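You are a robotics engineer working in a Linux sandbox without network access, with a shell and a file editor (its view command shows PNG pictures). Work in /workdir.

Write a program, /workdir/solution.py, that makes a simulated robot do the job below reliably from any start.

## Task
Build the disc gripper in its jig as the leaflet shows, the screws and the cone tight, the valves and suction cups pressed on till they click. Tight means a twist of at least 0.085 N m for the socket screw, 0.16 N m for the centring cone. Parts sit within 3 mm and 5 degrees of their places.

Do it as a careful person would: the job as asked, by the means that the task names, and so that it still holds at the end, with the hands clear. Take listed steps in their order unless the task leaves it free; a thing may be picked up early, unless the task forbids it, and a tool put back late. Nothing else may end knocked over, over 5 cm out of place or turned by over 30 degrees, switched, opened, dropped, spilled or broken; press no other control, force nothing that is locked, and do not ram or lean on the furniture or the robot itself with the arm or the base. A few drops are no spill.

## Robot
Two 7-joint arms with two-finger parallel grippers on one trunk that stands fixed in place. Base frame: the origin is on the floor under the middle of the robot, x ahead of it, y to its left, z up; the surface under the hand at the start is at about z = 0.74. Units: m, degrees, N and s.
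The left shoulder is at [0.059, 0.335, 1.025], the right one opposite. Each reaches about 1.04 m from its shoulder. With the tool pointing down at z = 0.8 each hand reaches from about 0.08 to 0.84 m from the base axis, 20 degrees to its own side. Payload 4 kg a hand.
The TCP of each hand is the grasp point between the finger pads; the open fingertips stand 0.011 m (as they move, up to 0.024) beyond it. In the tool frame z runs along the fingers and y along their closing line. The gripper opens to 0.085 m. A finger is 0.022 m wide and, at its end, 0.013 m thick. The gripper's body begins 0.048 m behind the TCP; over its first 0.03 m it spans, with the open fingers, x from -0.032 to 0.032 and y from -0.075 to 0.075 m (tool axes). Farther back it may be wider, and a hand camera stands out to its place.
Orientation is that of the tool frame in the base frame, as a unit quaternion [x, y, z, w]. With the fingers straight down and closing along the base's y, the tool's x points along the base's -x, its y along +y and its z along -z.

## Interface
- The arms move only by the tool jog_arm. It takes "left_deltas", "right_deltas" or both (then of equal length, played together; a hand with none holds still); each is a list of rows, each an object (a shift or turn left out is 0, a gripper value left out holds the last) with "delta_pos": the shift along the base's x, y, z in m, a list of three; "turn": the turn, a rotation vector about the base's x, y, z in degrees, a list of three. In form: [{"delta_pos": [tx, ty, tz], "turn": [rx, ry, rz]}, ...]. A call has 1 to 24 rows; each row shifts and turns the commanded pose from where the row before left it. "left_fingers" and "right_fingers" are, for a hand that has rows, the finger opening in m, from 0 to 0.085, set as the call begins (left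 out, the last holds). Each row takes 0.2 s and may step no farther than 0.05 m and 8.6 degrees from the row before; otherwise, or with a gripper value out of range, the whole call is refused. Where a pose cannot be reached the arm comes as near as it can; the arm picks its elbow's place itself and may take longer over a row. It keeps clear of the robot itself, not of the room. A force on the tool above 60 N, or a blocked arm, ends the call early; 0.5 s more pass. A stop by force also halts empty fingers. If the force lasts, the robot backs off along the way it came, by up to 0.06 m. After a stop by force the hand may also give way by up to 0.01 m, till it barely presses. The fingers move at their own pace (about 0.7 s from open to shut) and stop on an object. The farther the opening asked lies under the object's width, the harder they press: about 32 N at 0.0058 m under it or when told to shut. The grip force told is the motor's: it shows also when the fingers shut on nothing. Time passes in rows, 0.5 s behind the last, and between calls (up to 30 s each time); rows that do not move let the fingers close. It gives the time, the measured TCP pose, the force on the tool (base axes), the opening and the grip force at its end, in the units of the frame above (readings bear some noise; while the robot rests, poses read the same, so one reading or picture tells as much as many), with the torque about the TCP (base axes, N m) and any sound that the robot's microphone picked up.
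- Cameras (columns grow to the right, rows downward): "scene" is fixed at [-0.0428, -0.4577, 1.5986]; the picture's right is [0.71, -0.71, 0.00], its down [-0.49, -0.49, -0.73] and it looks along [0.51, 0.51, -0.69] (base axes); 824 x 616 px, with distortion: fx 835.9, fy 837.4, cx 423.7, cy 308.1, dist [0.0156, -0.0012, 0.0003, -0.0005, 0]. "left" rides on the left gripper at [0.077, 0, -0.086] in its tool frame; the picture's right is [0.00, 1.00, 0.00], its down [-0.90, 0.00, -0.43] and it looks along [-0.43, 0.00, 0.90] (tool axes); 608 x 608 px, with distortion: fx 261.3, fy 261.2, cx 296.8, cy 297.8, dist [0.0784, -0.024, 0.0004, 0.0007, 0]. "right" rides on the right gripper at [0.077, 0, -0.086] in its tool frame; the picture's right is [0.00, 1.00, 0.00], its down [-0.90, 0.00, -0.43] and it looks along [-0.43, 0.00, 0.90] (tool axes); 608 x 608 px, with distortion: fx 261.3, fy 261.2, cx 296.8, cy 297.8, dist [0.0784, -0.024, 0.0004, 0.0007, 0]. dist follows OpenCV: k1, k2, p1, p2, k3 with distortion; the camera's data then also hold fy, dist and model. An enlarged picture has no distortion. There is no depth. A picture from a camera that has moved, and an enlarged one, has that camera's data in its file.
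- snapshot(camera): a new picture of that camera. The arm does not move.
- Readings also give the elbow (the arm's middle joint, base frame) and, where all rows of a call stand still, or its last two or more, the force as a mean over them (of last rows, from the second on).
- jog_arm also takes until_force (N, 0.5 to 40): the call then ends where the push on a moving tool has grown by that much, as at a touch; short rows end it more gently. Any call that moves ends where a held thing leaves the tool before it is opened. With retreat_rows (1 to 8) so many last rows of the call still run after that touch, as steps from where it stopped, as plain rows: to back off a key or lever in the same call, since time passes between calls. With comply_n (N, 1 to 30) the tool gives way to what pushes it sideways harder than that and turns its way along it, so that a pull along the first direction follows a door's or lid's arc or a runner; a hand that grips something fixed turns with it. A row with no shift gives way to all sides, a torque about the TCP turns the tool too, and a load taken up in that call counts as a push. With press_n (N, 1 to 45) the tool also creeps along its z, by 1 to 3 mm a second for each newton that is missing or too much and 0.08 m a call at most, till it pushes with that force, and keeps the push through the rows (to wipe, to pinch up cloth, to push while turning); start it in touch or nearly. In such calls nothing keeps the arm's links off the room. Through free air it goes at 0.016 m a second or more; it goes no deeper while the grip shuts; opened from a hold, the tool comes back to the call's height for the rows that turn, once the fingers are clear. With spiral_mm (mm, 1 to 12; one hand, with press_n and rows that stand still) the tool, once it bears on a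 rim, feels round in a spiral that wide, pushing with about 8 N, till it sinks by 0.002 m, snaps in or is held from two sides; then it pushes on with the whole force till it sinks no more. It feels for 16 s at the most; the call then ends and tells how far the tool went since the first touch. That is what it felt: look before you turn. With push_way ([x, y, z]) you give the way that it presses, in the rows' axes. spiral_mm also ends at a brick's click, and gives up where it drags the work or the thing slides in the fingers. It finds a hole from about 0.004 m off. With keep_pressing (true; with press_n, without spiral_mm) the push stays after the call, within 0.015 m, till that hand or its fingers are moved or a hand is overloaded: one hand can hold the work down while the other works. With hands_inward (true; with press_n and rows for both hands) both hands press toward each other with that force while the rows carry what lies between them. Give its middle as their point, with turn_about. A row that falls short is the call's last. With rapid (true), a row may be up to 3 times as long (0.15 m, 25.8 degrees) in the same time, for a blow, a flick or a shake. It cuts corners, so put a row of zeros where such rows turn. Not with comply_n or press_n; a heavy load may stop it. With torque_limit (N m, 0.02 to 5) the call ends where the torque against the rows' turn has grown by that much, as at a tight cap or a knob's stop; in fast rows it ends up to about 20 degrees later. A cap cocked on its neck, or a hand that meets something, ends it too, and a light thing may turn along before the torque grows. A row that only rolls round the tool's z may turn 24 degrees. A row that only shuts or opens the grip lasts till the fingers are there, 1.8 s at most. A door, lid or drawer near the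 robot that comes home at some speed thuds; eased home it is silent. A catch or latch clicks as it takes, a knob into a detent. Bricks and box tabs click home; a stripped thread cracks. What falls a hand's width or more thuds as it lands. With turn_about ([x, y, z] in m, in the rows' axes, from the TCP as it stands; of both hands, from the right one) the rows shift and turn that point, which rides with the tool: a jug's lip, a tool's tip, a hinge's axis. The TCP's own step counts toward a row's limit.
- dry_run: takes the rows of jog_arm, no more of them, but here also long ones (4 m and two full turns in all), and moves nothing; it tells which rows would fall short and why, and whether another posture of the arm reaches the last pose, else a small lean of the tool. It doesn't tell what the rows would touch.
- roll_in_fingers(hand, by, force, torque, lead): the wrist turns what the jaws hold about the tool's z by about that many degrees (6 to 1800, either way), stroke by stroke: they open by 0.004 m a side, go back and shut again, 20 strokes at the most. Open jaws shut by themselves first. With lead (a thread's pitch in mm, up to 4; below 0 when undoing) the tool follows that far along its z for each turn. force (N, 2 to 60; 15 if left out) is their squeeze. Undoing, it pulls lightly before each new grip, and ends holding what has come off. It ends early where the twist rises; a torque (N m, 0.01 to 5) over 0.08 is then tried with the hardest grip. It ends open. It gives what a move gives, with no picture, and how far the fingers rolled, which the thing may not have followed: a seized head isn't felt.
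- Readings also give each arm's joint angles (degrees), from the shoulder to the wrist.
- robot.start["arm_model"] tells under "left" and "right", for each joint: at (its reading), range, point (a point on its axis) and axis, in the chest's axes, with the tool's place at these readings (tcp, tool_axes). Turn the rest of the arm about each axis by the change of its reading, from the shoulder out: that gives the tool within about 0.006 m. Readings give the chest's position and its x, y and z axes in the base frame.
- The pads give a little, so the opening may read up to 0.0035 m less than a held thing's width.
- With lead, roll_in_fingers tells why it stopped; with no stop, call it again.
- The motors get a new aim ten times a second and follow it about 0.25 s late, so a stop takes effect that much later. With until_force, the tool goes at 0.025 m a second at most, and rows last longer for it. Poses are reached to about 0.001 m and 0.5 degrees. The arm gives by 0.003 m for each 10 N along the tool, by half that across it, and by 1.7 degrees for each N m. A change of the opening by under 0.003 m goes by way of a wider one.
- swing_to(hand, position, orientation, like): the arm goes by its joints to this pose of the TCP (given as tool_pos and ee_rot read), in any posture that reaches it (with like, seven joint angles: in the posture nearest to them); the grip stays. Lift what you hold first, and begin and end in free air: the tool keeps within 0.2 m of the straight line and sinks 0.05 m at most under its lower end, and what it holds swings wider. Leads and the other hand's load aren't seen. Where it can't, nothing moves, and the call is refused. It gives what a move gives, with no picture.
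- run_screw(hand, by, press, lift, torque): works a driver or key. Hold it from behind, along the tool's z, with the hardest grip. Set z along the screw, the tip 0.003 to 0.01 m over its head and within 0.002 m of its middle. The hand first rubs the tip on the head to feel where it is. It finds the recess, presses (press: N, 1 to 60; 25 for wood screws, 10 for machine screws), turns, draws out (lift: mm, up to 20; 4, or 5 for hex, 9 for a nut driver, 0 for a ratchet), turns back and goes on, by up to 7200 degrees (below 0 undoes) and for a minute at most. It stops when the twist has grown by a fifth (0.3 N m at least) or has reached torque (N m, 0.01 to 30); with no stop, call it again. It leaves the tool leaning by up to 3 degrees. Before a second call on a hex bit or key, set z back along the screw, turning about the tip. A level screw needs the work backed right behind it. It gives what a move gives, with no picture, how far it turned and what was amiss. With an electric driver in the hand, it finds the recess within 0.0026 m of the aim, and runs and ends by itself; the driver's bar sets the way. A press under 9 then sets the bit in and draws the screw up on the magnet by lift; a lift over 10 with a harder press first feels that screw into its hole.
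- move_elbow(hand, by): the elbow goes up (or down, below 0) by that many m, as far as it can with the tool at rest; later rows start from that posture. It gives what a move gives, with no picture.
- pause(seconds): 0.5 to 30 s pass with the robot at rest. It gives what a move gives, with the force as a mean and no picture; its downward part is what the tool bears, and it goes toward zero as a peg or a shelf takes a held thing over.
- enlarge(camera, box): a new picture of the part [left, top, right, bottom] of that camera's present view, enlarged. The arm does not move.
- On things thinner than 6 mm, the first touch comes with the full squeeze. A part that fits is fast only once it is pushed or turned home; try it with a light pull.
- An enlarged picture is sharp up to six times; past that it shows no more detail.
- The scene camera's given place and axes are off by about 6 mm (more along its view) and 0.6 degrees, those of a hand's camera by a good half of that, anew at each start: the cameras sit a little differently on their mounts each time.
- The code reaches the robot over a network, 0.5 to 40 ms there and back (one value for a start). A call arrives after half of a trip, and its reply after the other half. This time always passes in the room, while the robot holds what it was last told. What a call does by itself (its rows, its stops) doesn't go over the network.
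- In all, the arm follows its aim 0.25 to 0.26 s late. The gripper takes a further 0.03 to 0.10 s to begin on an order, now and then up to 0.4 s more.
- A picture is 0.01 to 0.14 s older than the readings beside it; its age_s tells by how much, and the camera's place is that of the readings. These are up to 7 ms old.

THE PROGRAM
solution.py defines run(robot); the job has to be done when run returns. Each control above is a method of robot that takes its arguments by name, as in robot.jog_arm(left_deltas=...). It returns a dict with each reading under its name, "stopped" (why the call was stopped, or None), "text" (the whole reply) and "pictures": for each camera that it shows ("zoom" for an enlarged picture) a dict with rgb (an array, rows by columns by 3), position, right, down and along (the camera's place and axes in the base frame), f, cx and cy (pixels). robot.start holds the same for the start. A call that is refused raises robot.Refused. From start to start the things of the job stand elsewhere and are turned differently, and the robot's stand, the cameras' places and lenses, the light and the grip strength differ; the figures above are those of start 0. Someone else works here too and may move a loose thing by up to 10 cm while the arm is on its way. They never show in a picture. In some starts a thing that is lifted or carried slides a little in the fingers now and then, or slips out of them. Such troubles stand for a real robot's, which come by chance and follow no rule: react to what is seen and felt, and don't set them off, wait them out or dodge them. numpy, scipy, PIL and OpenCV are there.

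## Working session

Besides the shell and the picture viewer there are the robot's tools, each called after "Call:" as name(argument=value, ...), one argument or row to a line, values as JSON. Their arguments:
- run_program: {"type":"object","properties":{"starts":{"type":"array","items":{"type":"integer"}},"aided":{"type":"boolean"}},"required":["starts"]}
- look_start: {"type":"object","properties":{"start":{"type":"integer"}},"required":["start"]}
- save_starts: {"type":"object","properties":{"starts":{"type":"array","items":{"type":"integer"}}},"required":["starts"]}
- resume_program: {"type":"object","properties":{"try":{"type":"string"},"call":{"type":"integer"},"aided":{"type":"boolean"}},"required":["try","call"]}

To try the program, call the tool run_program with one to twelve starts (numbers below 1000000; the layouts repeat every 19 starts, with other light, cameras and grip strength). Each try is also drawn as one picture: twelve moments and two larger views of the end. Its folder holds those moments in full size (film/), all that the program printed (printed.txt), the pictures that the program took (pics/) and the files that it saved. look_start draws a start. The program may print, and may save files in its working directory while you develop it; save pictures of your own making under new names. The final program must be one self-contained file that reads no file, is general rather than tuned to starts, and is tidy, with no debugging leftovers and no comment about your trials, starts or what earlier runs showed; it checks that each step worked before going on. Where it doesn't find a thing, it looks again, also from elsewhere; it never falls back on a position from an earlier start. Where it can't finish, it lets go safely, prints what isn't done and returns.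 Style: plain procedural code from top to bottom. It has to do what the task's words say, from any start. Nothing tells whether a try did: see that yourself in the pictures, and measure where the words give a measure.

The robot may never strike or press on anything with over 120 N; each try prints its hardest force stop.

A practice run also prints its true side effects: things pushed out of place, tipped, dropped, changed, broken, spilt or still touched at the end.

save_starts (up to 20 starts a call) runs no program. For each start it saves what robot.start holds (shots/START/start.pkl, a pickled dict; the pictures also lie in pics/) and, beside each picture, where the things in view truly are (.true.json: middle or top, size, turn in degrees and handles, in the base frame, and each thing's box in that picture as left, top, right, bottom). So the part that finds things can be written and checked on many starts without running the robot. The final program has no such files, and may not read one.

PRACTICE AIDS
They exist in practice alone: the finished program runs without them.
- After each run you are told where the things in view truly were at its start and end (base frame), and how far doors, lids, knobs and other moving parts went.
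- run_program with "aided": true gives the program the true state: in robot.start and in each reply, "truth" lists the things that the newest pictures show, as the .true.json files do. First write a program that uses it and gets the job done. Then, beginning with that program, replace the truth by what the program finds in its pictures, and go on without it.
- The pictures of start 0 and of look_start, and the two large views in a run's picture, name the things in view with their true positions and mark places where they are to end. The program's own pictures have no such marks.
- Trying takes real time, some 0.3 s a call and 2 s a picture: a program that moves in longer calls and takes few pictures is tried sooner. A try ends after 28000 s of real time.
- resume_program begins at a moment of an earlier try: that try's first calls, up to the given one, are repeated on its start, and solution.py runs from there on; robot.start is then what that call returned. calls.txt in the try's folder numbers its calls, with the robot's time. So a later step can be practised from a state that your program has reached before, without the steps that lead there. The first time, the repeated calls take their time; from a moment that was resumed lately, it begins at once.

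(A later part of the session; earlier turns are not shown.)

```bash
cd /workdir && cat p_fit.py p_arm.py
```

```text
# ---------------------------------------------------------------- fitting a drawing to a picture

def hidden_by(drawing, points, eye):
    """Which points (mm, in the drawing's frame) its solids hide from the eye."""
    steps = np.r_[np.arange(0.6, 14, 0.6), np.arange(14, 70, 1.5)]
    probes = points[:, None] + unit(eye - points)[:, None] * steps[:, None]
    hidden = np.zeros(len(points), bool)
    for shape in drawing:
        if "stencil" not in shape:
            continue
        if "profile" in shape:
            flat = np.stack([np.linalg.norm(probes[..., :2] - shape["at"], axis=-1), probes[..., 2]], -1)
            level = True
        else:
            flat = probes[..., :2]
            level = (probes[..., 2] > shape["bottom"] + 0.15) & (probes[..., 2] < shape["top"] - 0.15)
        mask, low, cell = shape["stencil"]
        index = np.clip(np.round((flat - low) / cell).astype(int), 0, np.array(mask.shape[::-1]) - 1)
        hidden |= (mask[index[..., 1], index[..., 0]] & level).any(1)
    return hidden


def edges_of(drawing, eye, spacing):
    """Points and directions (mm) along the drawing's creases and along its outlines as seen from the eye."""
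    points, ways, lines = [], [], []
    for shape in drawing:
        lines += shape.get("lines", [])
        for radius, z in shape.get("rings", []):
            around = spokes(1.0, 3, max(16, int(2 * np.pi * radius / spacing)))
            points.append(np.c_[shape["at"] + radius * around, np.full(len(around), z)])
            ways.append(np.c_[-around[:, 1], around[:, 0], np.zeros(len(around))])
        if "profile" in shape:
            toward = eye[:2] - shape["at"]
            for (r0, z0), (r1, z1) in zip(shape["profile"][:-1], shape["profile"][1:]):
                if z1 - z0 < 1.5:
                    continue
                grazing = (r0 + (r1 - r0) / (z1 - z0) * (eye[2] - z0)) / (np.linalg.norm(toward) + 1e-9)
                for side in (-1, 1) if abs(grazing) < 1 else ():
                    angle = np.arctan2(toward[1], toward[0]) + side * np.arccos(grazing)
                    out = np.array([np.cos(angle), np.sin(angle)])
                    lines.append((np.r_[shape["at"] + r0 * out, z0], np.r_[shape["at"] + r1 * out, z1]))
        if "hull" in shape:
            rays = unit(shape["hull"] - eye)
            flat = rays @ np.linalg.svd(rays.mean(0, keepdims=True))[2].T
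            rim = shape["hull"][cv2.convexHull(np.float32(flat[:, 1:] / flat[:, :1]), returnPoints=False).ravel()]
            lines += zip(rim, np.roll(rim, 1, 0))
        if "corners" in shape:
            for a, b in zip(shape["corners"], np.roll(shape["corners"], 1, 0)):
                for level in ("top", "bottom"):
                    if level in shape["edges"]:
                        lines.append((np.r_[a, shape[level]], np.r_[b, shape[level]]))
                if "sides" in shape["edges"]:
                    lines.append((np.r_[a, shape["bottom"]], np.r_[a, shape["top"]]))
    for a, b in lines:
        count = max(1, int(np.linalg.norm(b - a) / spacing))
        points.append(a + np.outer((np.arange(count) + 0.5) / count, b - a))
        ways.append(np.tile(unit(b - a), (count, 1)))
    return np.vstack(points), np.vstack(ways)


def project(view, points):
    local = transform(inverse(view["pose"]), points)
    return view["f"] * local[..., :2] / np.maximum(local[..., 2:], 1e-3) + view["centre"]


def ray_to_height(view, pixels, z):
    flat = (np.asarray(pixels, float) - view["centre"]) / view["f"]
    rays = np.concatenate([flat, np.ones_like(flat[..., :1])], -1) @ view["pose"][:3, :3].T
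    return view["pose"][:3, 3] + rays * (z - view["pose"][2, 3]) / np.minimum(rays[..., 2:], -1e-3)


def in_picture(view, pixels, border=3):
    return ((pixels > border) & (pixels < np.array(view["rgb"].shape[1::-1]) - 1 - border)).all(-1)


def seen_edges(view, drawing, pose, others, spacing):
    """The drawing's edge points and directions (m, own frame) that should show in the view."""
    eye = view["pose"][:3, 3]
    local_eye = transform(inverse(pose), eye) / MM
    points, ways = edges_of(drawing, local_eye, spacing)
    placed = transform(pose, points * MM)
    keep = in_picture(view, project(view, placed))
    keep[keep] = ~hidden_by(drawing, points[keep], local_eye)
    for other, other_pose in others:
        back = inverse(other_pose)
        keep[keep] = ~hidden_by(other, transform(back, placed[keep]) / MM, transform(back, eye) / MM)
    return points[keep] * MM, ways[keep]


def pixels_and_normals(view, pose, points, ways):
    pixels = project(view, transform(pose, points))
    along = unit(project(view, transform(pose, points + 0.1 * MM * ways)) - pixels)
    return pixels, np.stack([-along[:, 1], along[:, 0]], 1)


def slopes_of(rgb, blur):
    """Colour gradients across and down the picture, relative to the brightness nearby."""
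    smooth = cv2.GaussianBlur(rgb.astype(np.float32), (0, 0), blur)
    level = cv2.GaussianBlur(smooth.mean(2), (0, 0), 8 * blur)[..., None] + 20
    return [cv2.Sobel(smooth, cv2.CV_32F, *order) * (blur / 8) / level for order in ((1, 0), (0, 1))]


def edge_maps(view, shrink):
    """For twelve directions, how much each place of the shrunk picture looks like an edge across it."""
    small = cv2.resize(view["rgb"], None, fx=1 / shrink, fy=1 / shrink, interpolation=cv2.INTER_AREA)
    across, down = slopes_of(small, 0.9)
    strengths = [np.linalg.norm(across * np.cos(a) + down * np.sin(a), axis=2) for a in np.arange(12) * np.pi / 12]
    strengths = np.array([s / (s + 0.04) for s in strengths])
    return strengths - np.roll(strengths, 6, 0)


def search(view, drawing, poses, reach, others=(), level=True):
    """The best match among the poses, each slid by up to reach (level, or square to the view)."""
    middle = np.mean(transform(poses[0], seen_edges(view, drawing, poses[0], (), 3.0)[0]), 0)
    if not np.isfinite(middle).all():
        return poses[0]
    depth = transform(inverse(view["pose"]), middle)[2]
    per_mm = view["f"] * MM / depth
    shrink = max(1, int(round(per_mm * 0.4)))
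    span = int(reach / MM * per_mm / shrink) + 1
    maps = np.pad(edge_maps(view, shrink), ((0, 0), (span, span), (span, span)))
    best = (-np.inf, poses[0], np.zeros(2))
    for pose in poses:
        points, ways = seen_edges(view, drawing, pose, others, 4.0 * shrink / per_mm)
        pixels, normals = pixels_and_normals(view, pose, points, ways)
        bins = np.round(np.arctan2(normals[:, 1], normals[:, 0]) / np.pi * 12).astype(int) % 12
        votes = np.zeros((2 * span + 1, 2 * span + 1), np.float32)
        for direction, (u, v) in zip(bins, ((pixels + 0.5) / shrink).astype(int)):
            window = maps[direction, v:v + 2 * span + 1, u:u + 2 * span + 1]
            if window.shape == votes.shape:
                votes += window
        votes /= len(points) + 10
        if votes.max() > best[0]:
            v, u = np.unravel_index(votes.argmax(), votes.shape)
            best = (votes.max(), pose, np.array([u - span, v - span], float) * shrink)
    _, pose, slide = best
    if level:
        return shifted(pose, ray_to_height(view, project(view, middle) + slide, middle[2]) - middle)
    return shifted(pose, view["pose"][:3, :2] @ slide * depth / view["f"])


def refine(view, drawing, pose, spread, others=(), prior=None):
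    """Draws the pose onto the picture's edges. spread is how far its six values may lie from the prior.

    Gives the pose and the share of the expected edges that were found in place.
    """
    if "slopes" not in view:
        view["slopes"] = slopes_of(view["rgb"], 1.2)
    prior = pose if prior is None else prior
    spread = np.asarray(spread, float)
    per_mm = view["f"] * MM / np.linalg.norm(pose[:3, 3] - view["pose"][:3, 3])
    share = 0.0
    for stage, width in enumerate((max(4.0, 0.9 * per_mm), max(3.0, 0.55 * per_mm), 3.0, 2.5, 2.5)):
        if stage in (0, 2):
            points, ways = seen_edges(view, drawing, pose, others, max(0.4, 4.0 / per_mm))
        if len(points) < 12:
            return pose, 0.0
        pixels, normals = pixels_and_normals(view, pose, points, ways)
        offsets = np.arange(-int(2 * width), int(2 * width) + 1) * 0.75
        line = (pixels[:, None] + normals[:, None] * offsets[:, None]).astype(np.float32)
        across, down = (cv2.remap(s, line[..., 0], line[..., 1], cv2.INTER_LINEAR) for s in view["slopes"])
        nu, nv = normals[:, 0, None, None], normals[:, 1, None, None]
        strength = np.linalg.norm(across * nu + down * nv, axis=2)
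        askew = np.linalg.norm(down * nu - across * nv, axis=2)
        inner = strength[:, 1:-1]
        peaks = (inner >= strength[:, :-2]) & (inner > strength[:, 2:]) & (inner > 1.5 * askew[:, 1:-1])
        worth = peaks * inner / (inner + 0.03)
        pick = np.argmax(worth * np.exp(-0.5 * (offsets[1:-1] / width) ** 2), 1)
        rows = np.arange(len(points))
        before, at, after = strength[rows, pick], strength[rows, pick + 1], strength[rows, pick + 2]
        found = offsets[pick + 1] + 0.375 * np.clip((after - before) / (2 * at - before - after + 1e-9), -1, 1)
        worth = worth[rows, pick]
        steps = np.diag([1e-5] * 3 + [0.01] * 3)
        moves = np.stack([((project(view, transform(nudged(pose, s), points)) - pixels) * normals).sum(1) / s.sum()
                          for s in steps], 1) * spread
        start, change = difference(pose, prior) / spread, np.zeros(6)
        for _ in range(6):
            weights = 0.3 * worth / (1 + ((found - moves @ change) / (0.3 * width)) ** 2) ** 2
            normal = moves.T @ (moves * weights[:, None]) + np.eye(6)
            change = np.linalg.solve(normal, moves.T @ (weights * found) - start)
        pose = nudged(pose, change * spread)
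        share = np.mean((worth > 0.2) & (np.abs(found - moves @ change) < max(1.3, 0.2 * per_mm)))
    return pose, share



# ---------------------------------------------------------------- moving the arms

TABLE = 0.74
DOWN = rotation([0, 180, 0])
CAMERA_MOUNT = pose_of([0.0766, 0, -0.0866], rotation([0, -25.5, 0]) @ rotation([0, 0, 90]))
LENS = np.array([[261.3, 0, 296.8], [0, 261.2, 297.8], [0, 0, 1]])
DISTORTION = np.array([0.0784, -0.024, 0.0004, 0.0007, 0])
READING_NOISE = 0.7 * MM
WRIST_TO_TCP = 0.3095
ARM_LENGTH = 0.724


class Trouble(Exception):
    """A step did not go as planned."""


def tool_pose(position, yaw, lean=(0, 0, 0)):
    return pose_of(position, rotation(lean) @ rotation([0, 0, yaw]) @ DOWN)


def tool_lean(pose):
    return unit(np.cross(-UP, pose[:3, 2])) * (180 - lean_of(pose))


def bearing(hand, position):
    return np.degrees(np.arctan2(position[1] - hand.shoulder[1], position[0] - hand.shoulder[0]))


def wrist_roll(hand, pose):
    """How far the tool is turned from the middle of the wrist's travel."""
    yaw = yaw_of(pose_of(turn=rotation(-tool_lean(pose)) @ pose[:3, :3]))
    return wrap(yaw - bearing(hand, pose[:3, 3] - WRIST_TO_TCP * pose[:3, 2]) - 160 * hand.sign)


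def tool_yaw(hand, pose):
    """The tool's yaw, counted on through the wrist's travel."""
    return wrist_roll(hand, pose) + bearing(hand, pose[:3, 3] - WRIST_TO_TCP * pose[:3, 2]) + 160 * hand.sign


def stretch(hand, pose):
    return np.linalg.norm(pose[:3, 3] - WRIST_TO_TCP * pose[:3, 2] - hand.shoulder)


def read_pose(reply, side):
    return pose_of(reply[side + "_tool_pos"], Rotation.from_quat(reply[side + "_ee_rot"]).as_matrix())


def new_hand(reply, side):
    sign = 1 if side == "left" else -1
    return SimpleNamespace(side=side, sign=sign, shoulder=np.array([0.06, 0.33 * sign, 1.025]), mount=CAMERA_MOUNT,
                           pose=read_pose(reply, side), doubt=READING_NOISE, pictured=False,
                           opening=reply[side + "_opening"], part=None, grip=None)


def blend_in(hand, measured):
    """Weighs a noisy reading against where the hand was sent."""
    change = difference(measured, hand.pose)
    if np.linalg.norm(change[:3]) > 4.5 * MM or np.linalg.norm(change[3:]) > 0.8:
        hand.doubt = 0.01
    if hand.doubt > READING_NOISE:
        gain = hand.doubt ** 2 / (hand.doubt ** 2 + READING_NOISE ** 2)
        hand.pose = nudged(hand.pose, gain * change)
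        hand.doubt *= np.sqrt(1 - gain)


def command(job, hand, control, doubt=0.01, /, **arguments):
    """Runs one of the robot's controls and takes in the hand's readings."""
    job.reply = getattr(job.robot, control)(**arguments)
    reading = read_pose(job.reply, hand.side)
    if job.reply["stopped"] and "until_force" in arguments:
        hand.pose = shifted(hand.pose, UP * (reading[2, 3] - hand.pose[2, 3]))
    hand.doubt = np.hypot(hand.doubt, doubt)
    blend_in(hand, reading)
    hand.opening, hand.pictured = job.reply[hand.side + "_opening"], False
    return job.reply


def poses_between(hand, start, end, shares):
    yaws = tool_yaw(hand, start), tool_yaw(hand, end)
    if np.linalg.norm(difference(end, start)[3:]) < 20 and abs(wrist_roll(hand, start)) > 170:
        yaws = yaws[0], yaws[0] + wrap(yaws[1] - yaws[0])
    return [tool_pose((1 - s) * start[:3, 3] + s * end[:3, 3], (1 - s) * yaws[0] + s * yaws[1],
                      (1 - s) * tool_lean(start) + s * tool_lean(end)) for s in shares]


def rows_through(hand, corners, step):
    """Rows that lead through the poses, easing in and out of each leg."""
    poses = [hand.pose]
    for end in corners:
        sketch = poses_between(hand, poses[-1], end, np.linspace(0, 1, 5))
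        legs = np.array([difference(b, a) for a, b in zip(sketch, sketch[1:])])
        size = 4 * max(np.linalg.norm(legs[:, :3], axis=1).max() / step, np.linalg.norm(legs[:, 3:], axis=1).max() / 8)
        count = int(np.ceil(size))
        paces = np.r_[0.5, np.ones(count - 1), 0.5] if count > 2 else np.ones(count)
        poses += poses_between(hand, poses[-1], end, np.cumsum(paces) / max(paces.sum(), 1))
    return [difference(b, a) for a, b in zip(poses, poses[1:])]


def move(job, hand, *corners, step=0.035, fingers=None, rest=1, **options):
    """Moves through the poses in straight lines. Gives the reason if the move was stopped."""
    changes = rows_through(hand, corners, step) + [np.zeros(6)] * rest
    if fingers is not None:
        options[hand.side + "_fingers"] = float(fingers)
    for first in range(0, len(changes), 24):
        batch = changes[first:first + 24]
        for change in batch:
            hand.pose = nudged(hand.pose, change)
        way = sum(0.004 * np.linalg.norm(c[:3]) + 1e-5 * np.linalg.norm(c[3:]) for c in batch)
        options[hand.side + "_deltas"] = [{"delta_pos": c[:3].tolist(), "turn": c[3:].tolist()} for c in batch]
        if command(job, hand, "jog_arm", 0.01 if "press_n" in options else way + 0.1 * MM, **options)["stopped"]:
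            return job.reply["stopped"]
    return None


def set_fingers(job, hand, opening):
    move(job, hand, fingers=opening, rest=5)
    return hand.opening


# ---------------------------------------------------------------- looking with a hand's camera

def enlarged(job, hand, box):
    picture = job.robot.enlarge(camera=hand.side, box=[int(round(v)) for v in box])["pictures"]["zoom"]
    if not hand.pictured:
        axes = np.array([picture[name] for name in ("right", "down", "along")]).T
        blend_in(hand, pose_of(picture["position"], Rotation.from_matrix(axes).as_matrix()) @ inverse(CAMERA_MOUNT))
        hand.pictured = True
    return {"rgb": np.asarray(picture["rgb"]), "f": picture["f"], "centre": np.array([picture["cx"], picture["cy"]]),
            "pose": hand.pose @ hand.mount}


def view_of(job, hand, point, radius):
    """An enlarged picture of what lies within the radius of the point."""
    local = transform(inverse(hand.pose @ hand.mount), point)
    pixel = cv2.projectPoints(local[None], np.zeros(3), np.zeros(3), LENS, DISTORTION)[0].ravel()
    half = np.clip(LENS[0, 0] * radius / local[2], 50, 300)
    u, v = np.clip(pixel, half, 608 - half)
    return enlarged(job, hand, (u - half, v - half, u + half, v + half))


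def pad_edges(opening):
    """The sharp edges of both finger pads, in the tool frame (mm)."""
    ends = []
    for side in (-1, 1):
        face, joint, back = (side * (opening / 2 + depth) for depth in (0.08, 1.66, 6.72))
        ends += [((11, y, -12.7), (11, y, 18)) for y in (face, joint, back)]
        ends += [((11, face, -13.7), (11, back, -13.7)), ((10, face, -13.7), (-10, face, -13.7)),
                 ((-11, face, -13.7), (-11, joint + side, -13.7)), ((-11, face, -12.7), (-11, face, 18)),
                 ((10, face + side / 2, 21.96), (10, back - side / 2, 21.96))]
    return [strokes(*ends)]


def calibrate(job, hand):
    """Finds how the camera really sits on the hand, from a picture of the hand's own pads."""
    set_fingers(job, hand, 0.03)
    view = view_of(job, hand, transform(hand.pose, [0, 0, 0.003]), 0.029)
    view["pose"] = CAMERA_MOUNT
    pads = pad_edges(30.26)
    depths = [pose_of(CAMERA_MOUNT[:3, 2] * depth * MM) for depth in range(-9, 10)]
    seen, share = refine(view, pads, search(view, pads, depths, 0.009, level=False), [0.003] * 3 + [0.5] * 3)
    if share > 0.8:
        hand.mount = pose_of(turn=rotation([0, -0.12, 0])) @ inverse(seen) @ CAMERA_MOUNT
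    return share > 0.8
```

```bash
cd /workdir && cat p_plan.py p_job.py
```

```text
# ---------------------------------------------------------------- keeping clear of things

def fingertip(opening):
    """How far the fingertips stand beyond the TCP."""
    return (24 - 13 * (min(opening, 0.085) / 0.085) ** 2.8) * MM


def hand_boxes(opening):
    """The hand as boxes that reach up without end: x from, x to, half the width, lowest z (tool frame)."""
    half = opening / MM / 2
    return MM * np.array([(-11, 11, half + 13, fingertip(opening) / MM), (-11, 11, half + 17, 0),
                          (-20, 20, half + 33, -16), (-20, 20, 77, -34), (-32, 32, 77, -46), (-57, 101, 22, -76),
                          (-38, 38, 77, -76), (-57, 84, 48, -135)])


def finger_shapes(opening):
    half = opening / MM / 2
    return ([prism(oblong(22, 7, (0, side * (half + 3.5))), -16, fingertip(opening) / MM) for side in (-1, 1)]
            + [prism(oblong(22, 26, (0, side * (half + 17))), -60, fingertip(opening) / MM - 6) for side in (-1, 1)])


def new_thing(name, pose, mounted=False):
    return SimpleNamespace(kind=KINDS[name], pose=pose, mounted=mounted, tries=0)


def surface_points(thing):
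    shapes = [{**shape, "edges": "top"} if "corners" in shape else shape for shape in thing.kind.drawing]
    return transform(thing.pose, edges_of(shapes, np.array([1.0, 0, 1000]), 5.0)[0] * MM)


def obstacles(job, *left_out):
    held = [hand.part for hand in job.hands]
    things = [thing for thing in job.things if not any(thing is other for other in (*left_out, *held))]
    return np.vstack([job.leaflet] + [surface_points(thing) for thing in things])


def clearance(points, pose, opening, part=None, grip=None):
    """The least distance from the hand, and the part in it, to the points."""
    local = transform(inverse(pose), points[np.abs(points[:, :2] - pose[:2, 3]).max(1) < 0.25])
    boxes = hand_boxes(opening)
    if part is not None:
        radius = part.kind.radius
        boxes = np.vstack([boxes, (grip[0, 3] - radius, grip[0, 3] + radius, radius, grip[2, 3])])
    x, y, z = local.T[:, :, None]
    gaps = np.stack([np.maximum(boxes[:, 0] - x, x - boxes[:, 1]), np.abs(y) - boxes[:, 2], z - boxes[:, 3]])
    return (np.linalg.norm(np.maximum(gaps, 0), axis=0) + np.minimum(gaps.max(0), 0)).min(initial=0.05)


def in_sight(points, pose, point):
    """Whether the camera of a hand in this pose has a free view of the point."""
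    line = transform(pose, CAMERA_MOUNT[:3, 3]) - point
    along = (points - point) @ unit(line)
    aside = np.linalg.norm(points - point - along[:, None] * unit(line), axis=1)
    return not np.any((along > 0.03) & (along < np.linalg.norm(line)) & (aside < 0.013))


def within_reach(hand, *poses):
    return all(stretch(hand, pose) < ARM_LENGTH and abs(wrist_roll(hand, pose)) < 152 for pose in poses)


def at_height(pose, z):
    return shifted(pose, UP * (z - pose[2, 3]))


def drawn_in(hand, pose, x_limit):
    """The pose, brought toward the shoulder till it is within reach and no farther ahead than x_limit."""
    inward = unit((hand.shoulder - pose[:3, 3]) * [1, 1, 0]) * 0.005
    for _ in range(60):
        if stretch(hand, pose) > ARM_LENGTH or pose[0, 3] > x_limit:
            pose = shifted(pose, inward)
    return pose


def route(job, hand, target, opening):
    """Corners of a low path to the target that passes over all that stands on the bench."""
    points = obstacles(job)
    below = max(fingertip(0), hand.grip[2, 3] if hand.part else 0)
    lowest = TABLE + 0.06 + below
    best = (-np.inf, None)
    for height in lowest + np.arange(0, 0.2, 0.012):
        for x_limit in (np.inf, job.leaflet[:, 0].min(initial=9) - 0.13):
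            ends = [at_height(pose, max(height, pose[2, 3])) for pose in (hand.pose, target)]
            corners = [drawn_in(hand, ends[0], np.inf), drawn_in(hand, ends[0], x_limit),
                       drawn_in(hand, ends[1], x_limit), drawn_in(hand, ends[1], np.inf)]
            room = np.inf
            for start, end in zip(corners, corners[1:]):
                count = int(np.linalg.norm(end[:3, 3] - start[:3, 3]) / 0.02
                            + abs(tool_yaw(hand, end) - tool_yaw(hand, start)) / 12) + 2
                for pose in poses_between(hand, start, end, np.linspace(0, 1, count)):
                    room = min(room, clearance(points, pose, opening, hand.part, hand.grip))
            if room > best[0] + 0.002:
                best = (room, corners + [target])
            if best[0] > 0.012:
                return best[1]
    return best[1]


def restore_posture(job, hand):
    """Brings an arm whose elbow has strayed back to its usual posture, in free air."""
    move(job, hand, at_height(drawn_in(hand, at_height(hand.pose, 1.02), 0.45), 1.02))
    pose = tool_pose([0.42, 0.3 * hand.sign, 1.05], 30 * hand.sign)
    usual = [-5, 20, -30, 95, 10, 70, 120] if hand.side == "left" else [-30, 25, -55, 95, 22, 72, 150]
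    command(job, hand, "swing_to", hand=hand.side, position=pose[:3, 3].tolist(),
            orientation=Rotation.from_matrix(pose[:3, :3]).as_quat().tolist(), like=usual)


def travel(job, hand, target, fingers=None):
    """Takes the hand to the target, after the other hand has made room."""
    for other in job.hands:
        if other is not hand and np.linalg.norm(other.pose[:3, 3] - parked(other)[:3, 3]) > 0.02 \
                and np.abs(parked(hand) - target).max() > 1e-6:
            travel(job, other, parked(other))
    for _ in range(2):
        opening = hand.opening if fingers is None else max(hand.opening, fingers)
        corners = route(job, hand, target, opening)
        if fingers is not None and clearance(obstacles(job), hand.pose, opening) < 0.005:
            move(job, hand, corners[0], rest=0)
        stopped = move(job, hand, *corners, fingers=fingers, step=0.025 if hand.part else 0.04)
        miss = difference(hand.pose, target)
        if not stopped and np.linalg.norm(miss[:3]) < 0.006 and np.linalg.norm(miss[3:]) < 1.5:
            return
        if stopped:
            raise Trouble(f"the {hand.side} arm was stopped on its way: {stopped}")
        restore_posture(job, hand)
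    raise Trouble(f"the {hand.side} arm does not reach {target[:3, 3].round(3)}")


def parked(hand):
    return tool_pose([0.33, 0.47 * hand.sign, 0.98], 75 * hand.sign)


# ---------------------------------------------------------------- seeing a thing from close by

def middle_of(thing):
    return transform(thing.pose, [0, 0, thing.kind.height - min(thing.kind.height / 2, 0.015)])


def shapes_round(job, thing):
    """What may hide parts of the thing: the fingers and its neighbours."""
    near = [(other.kind.drawing, other.pose) for other in job.things if other is not thing
            and np.linalg.norm(other.pose[:2, 3] - thing.pose[:2, 3]) < thing.kind.radius + other.kind.radius + 0.04]
    return near + [(finger_shapes(hand.opening), hand.pose) for hand in job.hands
                   if np.linalg.norm(hand.pose[:2, 3] - thing.pose[:2, 3]) < 0.15]


def measure(job, hand, thing, reach=0.006, turn=4):
    """Looks at a standing thing and corrects its pose. Tells whether it was seen."""
    kind = thing.kind
    view = view_of(job, hand, middle_of(thing), np.hypot(kind.radius, min(kind.height, 0.05) / 3) + reach + 0.003)
    others = shapes_round(job, thing)
    turns = np.arange(-turn, turn + 0.1, 2) if kind.repeat else [0]
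    guesses = [nudged(thing.pose, np.array([0, 0, z, 0, 0, yaw])) for yaw in turns for z in (-1.2 * MM, 1.2 * MM)]
    pose = search(view, kind.drawing, guesses, reach, others)
    pose, share = refine(view, kind.drawing, pose, [0.002, 0.002, 0.002, 0.2, 0.2, 2 if kind.repeat else 0.01], others)
    note('  measure',kind.name,keep('m '+kind.name,view,pose=pose,kind=kind.name),mm6(difference(pose,thing.pose)),pose[:3,3]*1e3,round(share,2))
    if kind.radius < 0.02 or kind.name == "key":
        sight = middle_of(thing) - view["pose"][:3, 3]
        pose = shifted(pose, sight * (thing.pose[2, 3] - pose[2, 3]) / sight[2])
    if share >= kind.match:
        thing.pose = pose
    return share >= kind.match


def measure_grip(job, hand, settled=True):
    """Looks at the part in the hand and corrects how it sits there. Tells whether it was seen."""
    part, kind = hand.part, hand.part.kind
    if kind.name == "key":
        return True
    view = view_of(job, hand, transform(hand.pose @ hand.grip, [0, 0, kind.height / 2]),
                   np.hypot(kind.radius, kind.height / 3) + 0.008)
    view["pose"] = hand.mount
    others = [(finger_shapes(hand.opening - MM), np.eye(4))]
    guesses = [shifted(hand.grip, [0, 0, z * MM]) for z in (-2, 0, 2, 4)]
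    grip = search(view, kind.drawing, guesses, 0.004, others, level=False)
    grip, share = refine(view, kind.drawing, grip, [0.002, 0.002, 0.002, 1, 2, 3 if kind.repeat else 0.01], others)
    note('   free',grip[:3,3]*1e3,round(share,2))
    if kind.radius < 0.015:
        sight = unit(transform(grip, [0, 0, kind.height / 2]) - hand.mount[:3, 3])
        axis = 0 if settled else 2
        grip = shifted(grip, sight * (hand.grip[axis, 3] - grip[axis, 3]) / sight[axis])
    note('  grip',kind.name,keep('g '+kind.name,view,pose=grip,kind=kind.name),mm6(difference(grip,hand.grip)),grip[:3,3]*1e3,round(share,2))
    if share >= kind.match:
        hand.grip = grip
    part.pose = hand.pose @ hand.grip
    return share >= kind.match


# ---------------------------------------------------------------- picking up and setting in

def open_width(kind):
    return min(kind.width + 0.013, 0.083)


def grasps(kind, pose, lean):
    """Tool poses in which a hand may hold a part that stands in this pose, leaning about its closing line."""
    pinch = transform(pose, [0, 0, kind.hold - 0.014 + (0.0015 if lean else 0)])
    first, step = {"plate": (0, 90), "key": (90, 180)}.get(kind.name, (0, 15))
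    return [tool_pose(pinch, yaw_of(pose) + yaw) @ pose_of(turn=rotation([0, lean, 0])) @ pose_of([0, 0, -0.014])
            for yaw in range(first, 360, step)]


def places(kind, target):
    """The poses of a part that all fill the target equally well."""
    return [target @ upright([0, 0, 0], yaw) for yaw in range(0, 360, kind.repeat or 15)]


def best_release(job, hand, part, grip, target, points):
    """The tool pose with the most room in which the hand can set the part on the target."""
    best = (-np.inf, None)
    for place in places(part.kind, target):
        pose = place @ inverse(grip)
        if within_reach(hand, pose, shifted(pose, UP * 0.05)):
            room = clearance(points, pose, min(part.kind.width + 0.008, 0.085))
            worth = min(room, 0.004) + 0.1 * min(room, 0.015) - 3e-6 * abs(abs(wrist_roll(hand, pose)) - 100)
            best = max(best, (worth, pose), key=lambda pair: pair[0])
    return best


def plan(job, parts, targets):
    """The part, hand, grasp and target that leave the most room at both ends."""
    options = []
    fixed = obstacles(job, *[thing for thing in job.things if not thing.mounted])
    for lean in (0, 12, -12, 24, -24):
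        for part in parts:
            points = obstacles(job, part)
            for hand in job.hands:
                ends = {}
                for grasp in grasps(part.kind, part.pose, lean):
                    hover = shifted(grasp, UP * 0.045)
                    if not (within_reach(hand, grasp, hover) and in_sight(points, hover, middle_of(part))):
                        continue
                    room = clearance(points, grasp, open_width(part.kind))
                    for index, target in enumerate(targets):
                        if part.kind.repeat or index not in ends:
                            ends[index] = best_release(job, hand, part, inverse(grasp) @ part.pose, target, fixed)
                        end_room, release = ends[index]
                        if release is not None:
                            turn = abs(tool_yaw(hand, release) - tool_yaw(hand, grasp))
                            worth = (min(room, 0.003) + 0.2 * min(room, 0.015) + end_room - 3e-6 * turn - 1e-4 * abs(lean)
                                     - 0.02 * max(0, stretch(hand, release) - 0.66) - 0.05 * max(0, stretch(hand, grasp) - 0.66))
                            options.append((worth, room, part, hand, grasp, index))
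        if any(option[0] > 0.006 for option in options):
            break
    return max(options, key=lambda option: option[0], default=None)


def pick(job, hand, part, grasp):
    kind = part.kind
    grip = inverse(grasp) @ upright(part.pose[:3, 3], yaw_of(part.pose))
    travel(job, hand, shifted(grasp, UP * 0.045), open_width(kind))
    if not measure(job, hand, part):
        raise Trouble(f"the {kind.name} is not where it was")
    grasp = upright(part.pose[:3, 3], yaw_of(part.pose)) @ inverse(grip)
    move(job, hand, at_height(grasp, hand.pose[2, 3]), rest=0)
    if move(job, hand, grasp, until_force=6, rest=0):
        raise Trouble(f"the fingers met something at the {kind.name}")
    if not kind.repeat:
        lean = np.radians(180 - lean_of(grasp))
        gap = (grasp[2, 3] - part.pose[2, 3] - fingertip(hand.opening) * np.cos(lean) - 0.009 * np.sin(lean)
               - (0.009 if kind.name == "screw" else 0))
        if not move(job, hand, shifted(hand.pose, -UP * (gap + 0.004)), step=0.001, until_force=3):
            raise Trouble(f"the fingers find no ground at the {kind.name}")
        note('  ground',round((hand.pose[2,3]+gap-grasp[2,3])*1e3,1))
        move(job, hand, shifted(hand.pose, UP * gap), rest=0)
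    set_fingers(job, hand, 0)
    hand.part, hand.grip = part, grip
    measure_grip(job, hand, settled=False)
    move(job, hand, shifted(hand.pose, UP * 0.03), step=0.01)


def line_up(job, hand, support, seat, gap, back=0.0):
    """Brings the held part over its seat (a pose in the support's frame), by what the camera shows of both."""
    fixed = obstacles(job, *[thing for thing in job.things if not thing.mounted])
    release = best_release(job, hand, hand.part, hand.grip, support.pose @ seat, fixed)[1]
    seat = inverse(support.pose) @ release @ hand.grip
    travel(job, hand, shifted(release, UP * (gap + 0.8 * back) - release[:3, 0] * back))
    measure_grip(job, hand)
    measure(job, hand, support)
    release = support.pose @ seat @ inverse(hand.grip)
    change = difference(release, hand.pose)
    move(job, hand, shifted(release, UP * gap), step=0.01, rest=0)
    return release


def find_key_tip(job, hand, support, spot):
    """Sets the key's tip lightly on a bare spot of the support, and reads from a picture where it is in the hand."""
    line_up(job, hand, support, upright(spot), 0.012)
    if not move(job, hand, shifted(hand.pose, -UP * 0.022), step=0.001, until_force=3):
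        raise Trouble("the key's tip touches nothing")
    if not measure(job, hand, support):
        raise Trouble(f"the {support.kind.name} is not seen")
    guess = at_height(hand.pose @ hand.grip, transform(support.pose, spot)[2])
    view = view_of(job, hand, guess[:3, 3], 0.02)
    seen, share = refine(view, KEY_TIP, search(view, KEY_TIP, [guess], 0.008), [0.001, 0.001, 1e-5, 1, 1, 0.01])
    tip = transform(inverse(hand.pose), seen[:3, 3])
    note('  tip',keep('tip',view,pose=seen,kind='key'),tip*1e3,share)
    move(job, hand, shifted(hand.pose, UP * 0.022), step=0.01)
    if share < 0.6:
        raise Trouble("the key's tip is not seen")
    axis = unit(np.array([0, 0, tip[2] - 0.107]) - tip)
    hand.grip = pose_of(tip, rotation(np.degrees(np.cross(hand.grip[:3, 2], axis))) @ hand.grip[:3, :3])


def let_go(job, hand, rise=0.04):
    part = hand.part
    part.pose, part.mounted = hand.pose @ hand.grip, True
    set_fingers(job, hand, min(part.kind.width + 0.008, 0.085))
    hand.part = None
    move(job, hand, shifted(hand.pose, UP * rise), step=0.015)
```

```bash
cd /workdir && cat d_log.py d_truth.py e3.py build.py dv.py sv.py tr.sh ed.py
```

```text
import pickle, time
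np.set_printoptions(precision=2, suppress=True, linewidth=200)
LOG=[]; TR=open('trace.txt','w'); NC=[0]
def note(*a): print(*a,file=TR,flush=True)
def keep(tag,view,**k):
    ok,j=cv2.imencode('.jpg',view['rgb'],[1,95])
    LOG.append(dict(tag=tag,jpg=j,view={a:view[a] for a in('f','centre','pose')},**k)); return len(LOG)-1
def save(): pickle.dump(LOG,open('log.pkl','wb'))
def mm6(d): return np.round(np.array(d)*[1e3,1e3,1e3,1,1,1],2)
_command,_enlarged,_refine=command,enlarged,refine
def command(job,hand,control,doubt=0.01,/,**a):
    r=_command(job,hand,control,doubt,**a); h=hand.side; NC[0]+=1
    ex=[l for l in r['text'].split('\n') if not l.startswith(('left_','right_','chest','t:','left joints','right joints'))]
    ex=[l.replace('the force on the tool changed by as much as was asked; the commanded pose now lies on the row\'s line, as far along as the tool got','TOUCH') for l in ex]
    op={k:(round(v,4) if isinstance(v,float) else v) for k,v in a.items() if 'deltas' not in k and k!='hand'}
    note(f"#{NC[0]} {r['t']} {h[0]} {control[:4]}",op or '',np.round(hand.pose[:3,3]*1000,1),f"y{tool_yaw(hand,hand.pose):.0f}",'e',np.round((np.array(r[h+'_tool_pos'])-hand.pose[:3,3])*1e3,1),'F',r[h+'_force'],'T',r[h+'_wrist_torque'],'o',r[h+'_opening'],r[h+'_grasp_force'],ex or '')
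    return r
def enlarged(job,hand,box):
    NC[0]+=1; return _enlarged(job,hand,box)

CK={}
def checkpoint(job,name):
    CK[name]=pickle.dumps({k:v for k,v in vars(job).items() if k not in('robot','reply')}|{'NC':NC[0]}); note('CHECKPOINT',name,NC[0]); pickle.dump(CK,open('ck.pkl','wb'))
def restore(robot):
    import base64,zlib
    d=pickle.loads(zlib.decompress(base64.b64decode(STATE))); NC[0]=d.pop('NC'); job=SimpleNamespace(robot=robot,reply=robot.start,**d)
    for t in job.things: t.kind=KINDS[t.kind.name]
    return job


NAMES={'wrist block':'block','cross plate':'plate','coil spring':'spring','socket screw':'screw','centring cone':'cone','red air valve':'valve','suction cup':'cup'}
def survey_truth(job):
    T=job.robot.start['truth']
    job.things=[new_thing(NAMES[t['name']],upright([*t['centre'][:2],t['foot_top_z'][0]],t['yaw'])) for t in T if t['name'] in NAMES]
    s1=max([t.pose[:3,3] for t in job.things if t.kind.name=='screw'],key=lambda p:p[1]); J=np.array([s1[0]-.12,s1[1]+.19,TABLE]); K=np.array([s1[0],s1[1]-.1045,TABLE])
    for t in job.things: t.pose[2,3]=round(t.pose[2,3],3)
    job.things+=[new_thing('jig',upright(J),True),new_thing('rack',upright(K)),new_thing('key',upright(K+[-.003,0,.025]))]
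    job.leaflet=np.array([J+[.233+(y+.284)*.087+.3*z,y,z] for y in np.arange(-.29,-.06,.01) for z in np.arange(0,.25,.015)])
def named(job,name): return [t for t in job.things if t.kind.name==name]
def begin(robot):
    job=SimpleNamespace(robot=robot,reply=robot.start,hands=[new_hand(robot.start,s) for s in('left','right')]); survey_truth(job)
    for h in job.hands:
        move(job,h,parked(h),fingers=.03); note(calibrate(job,h),mm6(difference(h.mount,CAMERA_MOUNT)))
    return job
def lower(job,hand,rel,gap,force,entry=None):
    z=hand.pose[2,3]-gap
    s=move(job,hand,shifted(hand.pose,-UP*(gap+.003)),step=.002,until_force=force)
    note('  depth left',mm6(difference(hand.pose,rel)))
    if entry and hand.pose[2,3]-rel[2,3]>entry:
        measure_grip(job,hand)
        move(job,hand,rest=3,press_n=8,spiral_mm=3,push_way=[0,0,-1]); note('  depth left',mm6(difference(hand.pose,rel))); measure_grip(job,hand)
def fetch(job,name,support,seats):
    _,room,part,hand,grasp,i=plan(job,[t for t in named(job,name) if not t.mounted],[support.pose@s for s in seats]); note('==',name,room,round(180-lean_of(grasp)))
    pick(job,hand,part,grasp); return hand,part,seats.pop(i)
def first(job):
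    jig=named(job,'jig')[0]
    hand,block,seat=fetch(job,'block',jig,[upright([0,0,.025],90)])
    rel=line_up(job,hand,jig,seat,.024,.035); lower(job,hand,rel,.024,8,.008); let_go(job,hand); measure(job,hand,block)
    hand,plate,seat=fetch(job,'plate',block,[upright([0,0,.038])])
    rel=line_up(job,hand,block,seat,.02,.04); lower(job,hand,rel,.02,8,.006); let_go(job,hand); measure(job,hand,plate)
    holes=[inverse(plate.pose)@block.pose@upright([s*.019,0,.038]) for s in(-1,1)]
    holes=[upright([*min(spokes(.019),key=lambda a:np.linalg.norm(a-h[:2,3])),-.003]) for h in holes]; job.holes=list(holes)
    for _ in range(2):
        hand,screw,seat=fetch(job,'screw',plate,holes)
        rel=line_up(job,hand,plate,seat,.018); lower(job,hand,rel,.015,4,.007); let_go(job,hand,.03); measure(job,hand,screw)
def keys(job):
    plate=named(job,'plate')[0]
    hand,key,seat=fetch(job,'key',plate,[shifted(job.holes[0],UP*.022)])
    move(job,hand,shifted(hand.pose,UP*.02))
    for hole_ in job.holes:
        find_key_tip(job,hand,plate,rotation([0,0,45])@unit(hole_[:3,3]*[1,1,0])*.027+UP*.008)
        rel=line_up(job,hand,plate,shifted(hole_,UP*.022),.006)
        for i in range(4):
            r=command(job,hand,'run_screw',hand=hand.side,by=5000,press=10,lift=5,torque=.15); note('  depth left',mm6(difference(hand.pose,rel))); keep('after',view_of(job,hand,plate.pose[:3,3]+UP*.02,.04))
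            if r['stopped']: break
        move(job,hand,shifted(hand.pose,UP*.02))
    rack=named(job,'rack')[0]
    find_key_tip(job,hand,rack,np.array([0,.032,.033]))
    rel=line_up(job,hand,rack,upright([0,0,.025]),.045); lower(job,hand,rel,.045,5,.02); let_go(job,hand,.05); measure(job,hand,key)
def cone(job):
    plate=named(job,'plate')[0]
    hand,part,seat=fetch(job,'cone',plate,[upright([0,0,.008])])
    rel=line_up(job,hand,plate,seat,.022); lower(job,hand,rel,.022,4)
    for i in range(4):
        r=command(job,hand,'roll_in_fingers',hand=hand.side,by=1800,force=15,torque=.25,lead=1.0); note('  depth left',mm6(difference(hand.pose,rel))); keep('after',view_of(job,hand,plate.pose[:3,3]+UP*.03,.05))
        if r['stopped']: break
    let_go(job,hand,.05); measure(job,hand,part)
def small(job,name,spots,z,gap,entry,n):
    plate=named(job,'plate')[0]; seats=[upright([*(a*MM),z]) for a in spots]
    for _ in range(n):
        hand,part,seat=fetch(job,name,plate,seats)
        rel=line_up(job,hand,plate,seat,gap); lower(job,hand,rel,gap,4,entry)
        if name!='spring':
            move(job,hand,shifted(hand.pose,-UP*.02),step=.001,until_force=25); note('  depth left',mm6(difference(hand.pose,rel))); measure_grip(job,hand)
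        let_go(job,hand,.04); measure(job,hand,part)
def run(robot):
    try:
        job=restore(robot) if STATE else begin(robot)
        if not STATE: job.step=0
        for i,f in enumerate([first,keys,cone,lambda j:small(j,'valve',NIPPLES,.008,.017,.0075,4),lambda j:small(j,'spring',POSTS,.008,.037,.026,4),lambda j:small(j,'cup',POSTS,.028,.018,.009,3)]):
            if i>=job.step: job.step=i; checkpoint(job,str(i)); f(job)
            if i==1: break
    finally: save()
import sys,pickle,base64,zlib,ast
a=sys.argv[1:]; st='STATE=None\n' if any(x.startswith('d_') for x in a) else ''
if '-r' in a:
    i=a.index('-r'); b=pickle.load(open(f'runs/{a[i+1]}/ck.pkl','rb'))[a[i+2]]; print('call',pickle.loads(b)['NC']); st='STATE=%r\n'%base64.b64encode(zlib.compress(b)); a=a[:i]
s=''.join(open(f).read() for f in a)+st; ast.parse(s); open('solution.py','w').write(s)
import pickle,sys,time,glob
from PIL import Image
for f in ['p_head.py','p_draw.py','p_fit.py']: exec(open(f).read())
np.set_printoptions(precision=2,suppress=True,linewidth=170)
MOUNT0=pose_of([0.0766,0,-0.0866],np.array([[0,1,0],[-.9026,0,-.4305],[-.4305,0,.9026]]).T)
def mkview(e,mount=MOUNT0):
    c=e['cam']; p,R=e['cmd'][e['h']]
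    tool=pose_of(p+0.35*(np.array(e['rd'][e['h']+'_tool_pos'])-p),R)
    return dict(rgb=c['rgb'],f=c['f'],centre=np.array([c['cx'],c['cy']]),pose=tool@mount,tool=tool)
def logs(n): return pickle.load(open(f'runs/{n}/log.pkl','rb'))
def overlay(v,items,scale=1,gamma=0.7,others=()):
    im=(255*(v['rgb']/255.)**gamma).astype(np.uint8)
    im=cv2.resize(im,None,fx=scale,fy=scale,interpolation=cv2.INTER_CUBIC)
    for d,p in items:
        pts,_=seen_edges(v,d,p,others,5/(v['f']*MM/np.linalg.norm(p[:3,3]-v['pose'][:3,3])))
        for u in (project(v,transform(p,pts))+0.5)*scale-0.5: cv2.circle(im,(int(u[0]*16),int(u[1]*16)),10,(255,0,255),-1,cv2.LINE_AA,4)
    return im
def show(ims,cols,out='/tmp/a.png',w=None):
    ims=[cv2.resize(i,(w,w),interpolation=cv2.INTER_AREA) if w else i for i in ims]
    while len(ims)%cols: ims.append(ims[0]*0)
    Image.fromarray(np.vstack([np.hstack(ims[i:i+cols]) for i in range(0,len(ims),cols)])).save(out)
def tri(obs):
    A=np.zeros((3,3));b=np.zeros(3)
    for v,uv in obs:
        d=unit(ray_to_height(v,uv,0)-v['pose'][:3,3]); M=np.eye(3)-np.outer(d,d); A+=M; b+=M@v['pose'][:3,3]
    return np.linalg.solve(A,b)
# sv.py RUN i j k ... : show logged views with overlay
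exec(open('dv.py').read()); exec(open('p_parts.py').read())
def vw(e): return dict(e['view'],rgb=cv2.imdecode(e['jpg'],1))
if __name__=='__main__':
    L=logs(sys.argv[1]); ims=[]; idx=[int(a) for a in sys.argv[2:]]
    for i in idx:
        e=L[i]; im=overlay(vw(e),[(KINDS[e['kind']].drawing,e['pose'])] if 'pose' in e else []); cv2.putText(im,f"{i} {e['tag']}",(3,20),0,.7,(255,255,0),2); ims.append(im)
    c=min(len(idx),3 if len(idx)<7 else 4); show(ims,c,w=400 if c==3 else 330 if c==4 else 560)
#!/bin/bash
# tr.sh RUN 'sed range' : compact trace
sed -n "$2p" runs/$1/trace.txt | sed -E "s/ e \[[^]]*\]//; s/ jog_ / /; s/'(left|right)_fingers': /f/; s/'//g; s/until_force: /uf/; s/  +/ /g; s/\[ /[/g; s/stopped in row [0-9]+ \((left|right) hand\): //; s/the commanded pose is now the measured one//; s/the (left|right) tool went since the first touch/went/" | if [ -z "$3" ]; then sed -E 's/ T \[[^]]*\]//'; else cat; fi | cut -c1-${W:-200}
def sub(f,a,b,n=1):
    s=open(f).read(); assert a in s,(f,a); assert n==0 or s.count(a)==n,(f,a,s.count(a)); open(f,'w').write(s.replace(a,b))
def between(f,a,b,new):
    s=open(f).read(); i=s.index(a); j=s.index(b,i) if b else len(s); open(f,'w').write(s[:i]+new+s[j:])
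```

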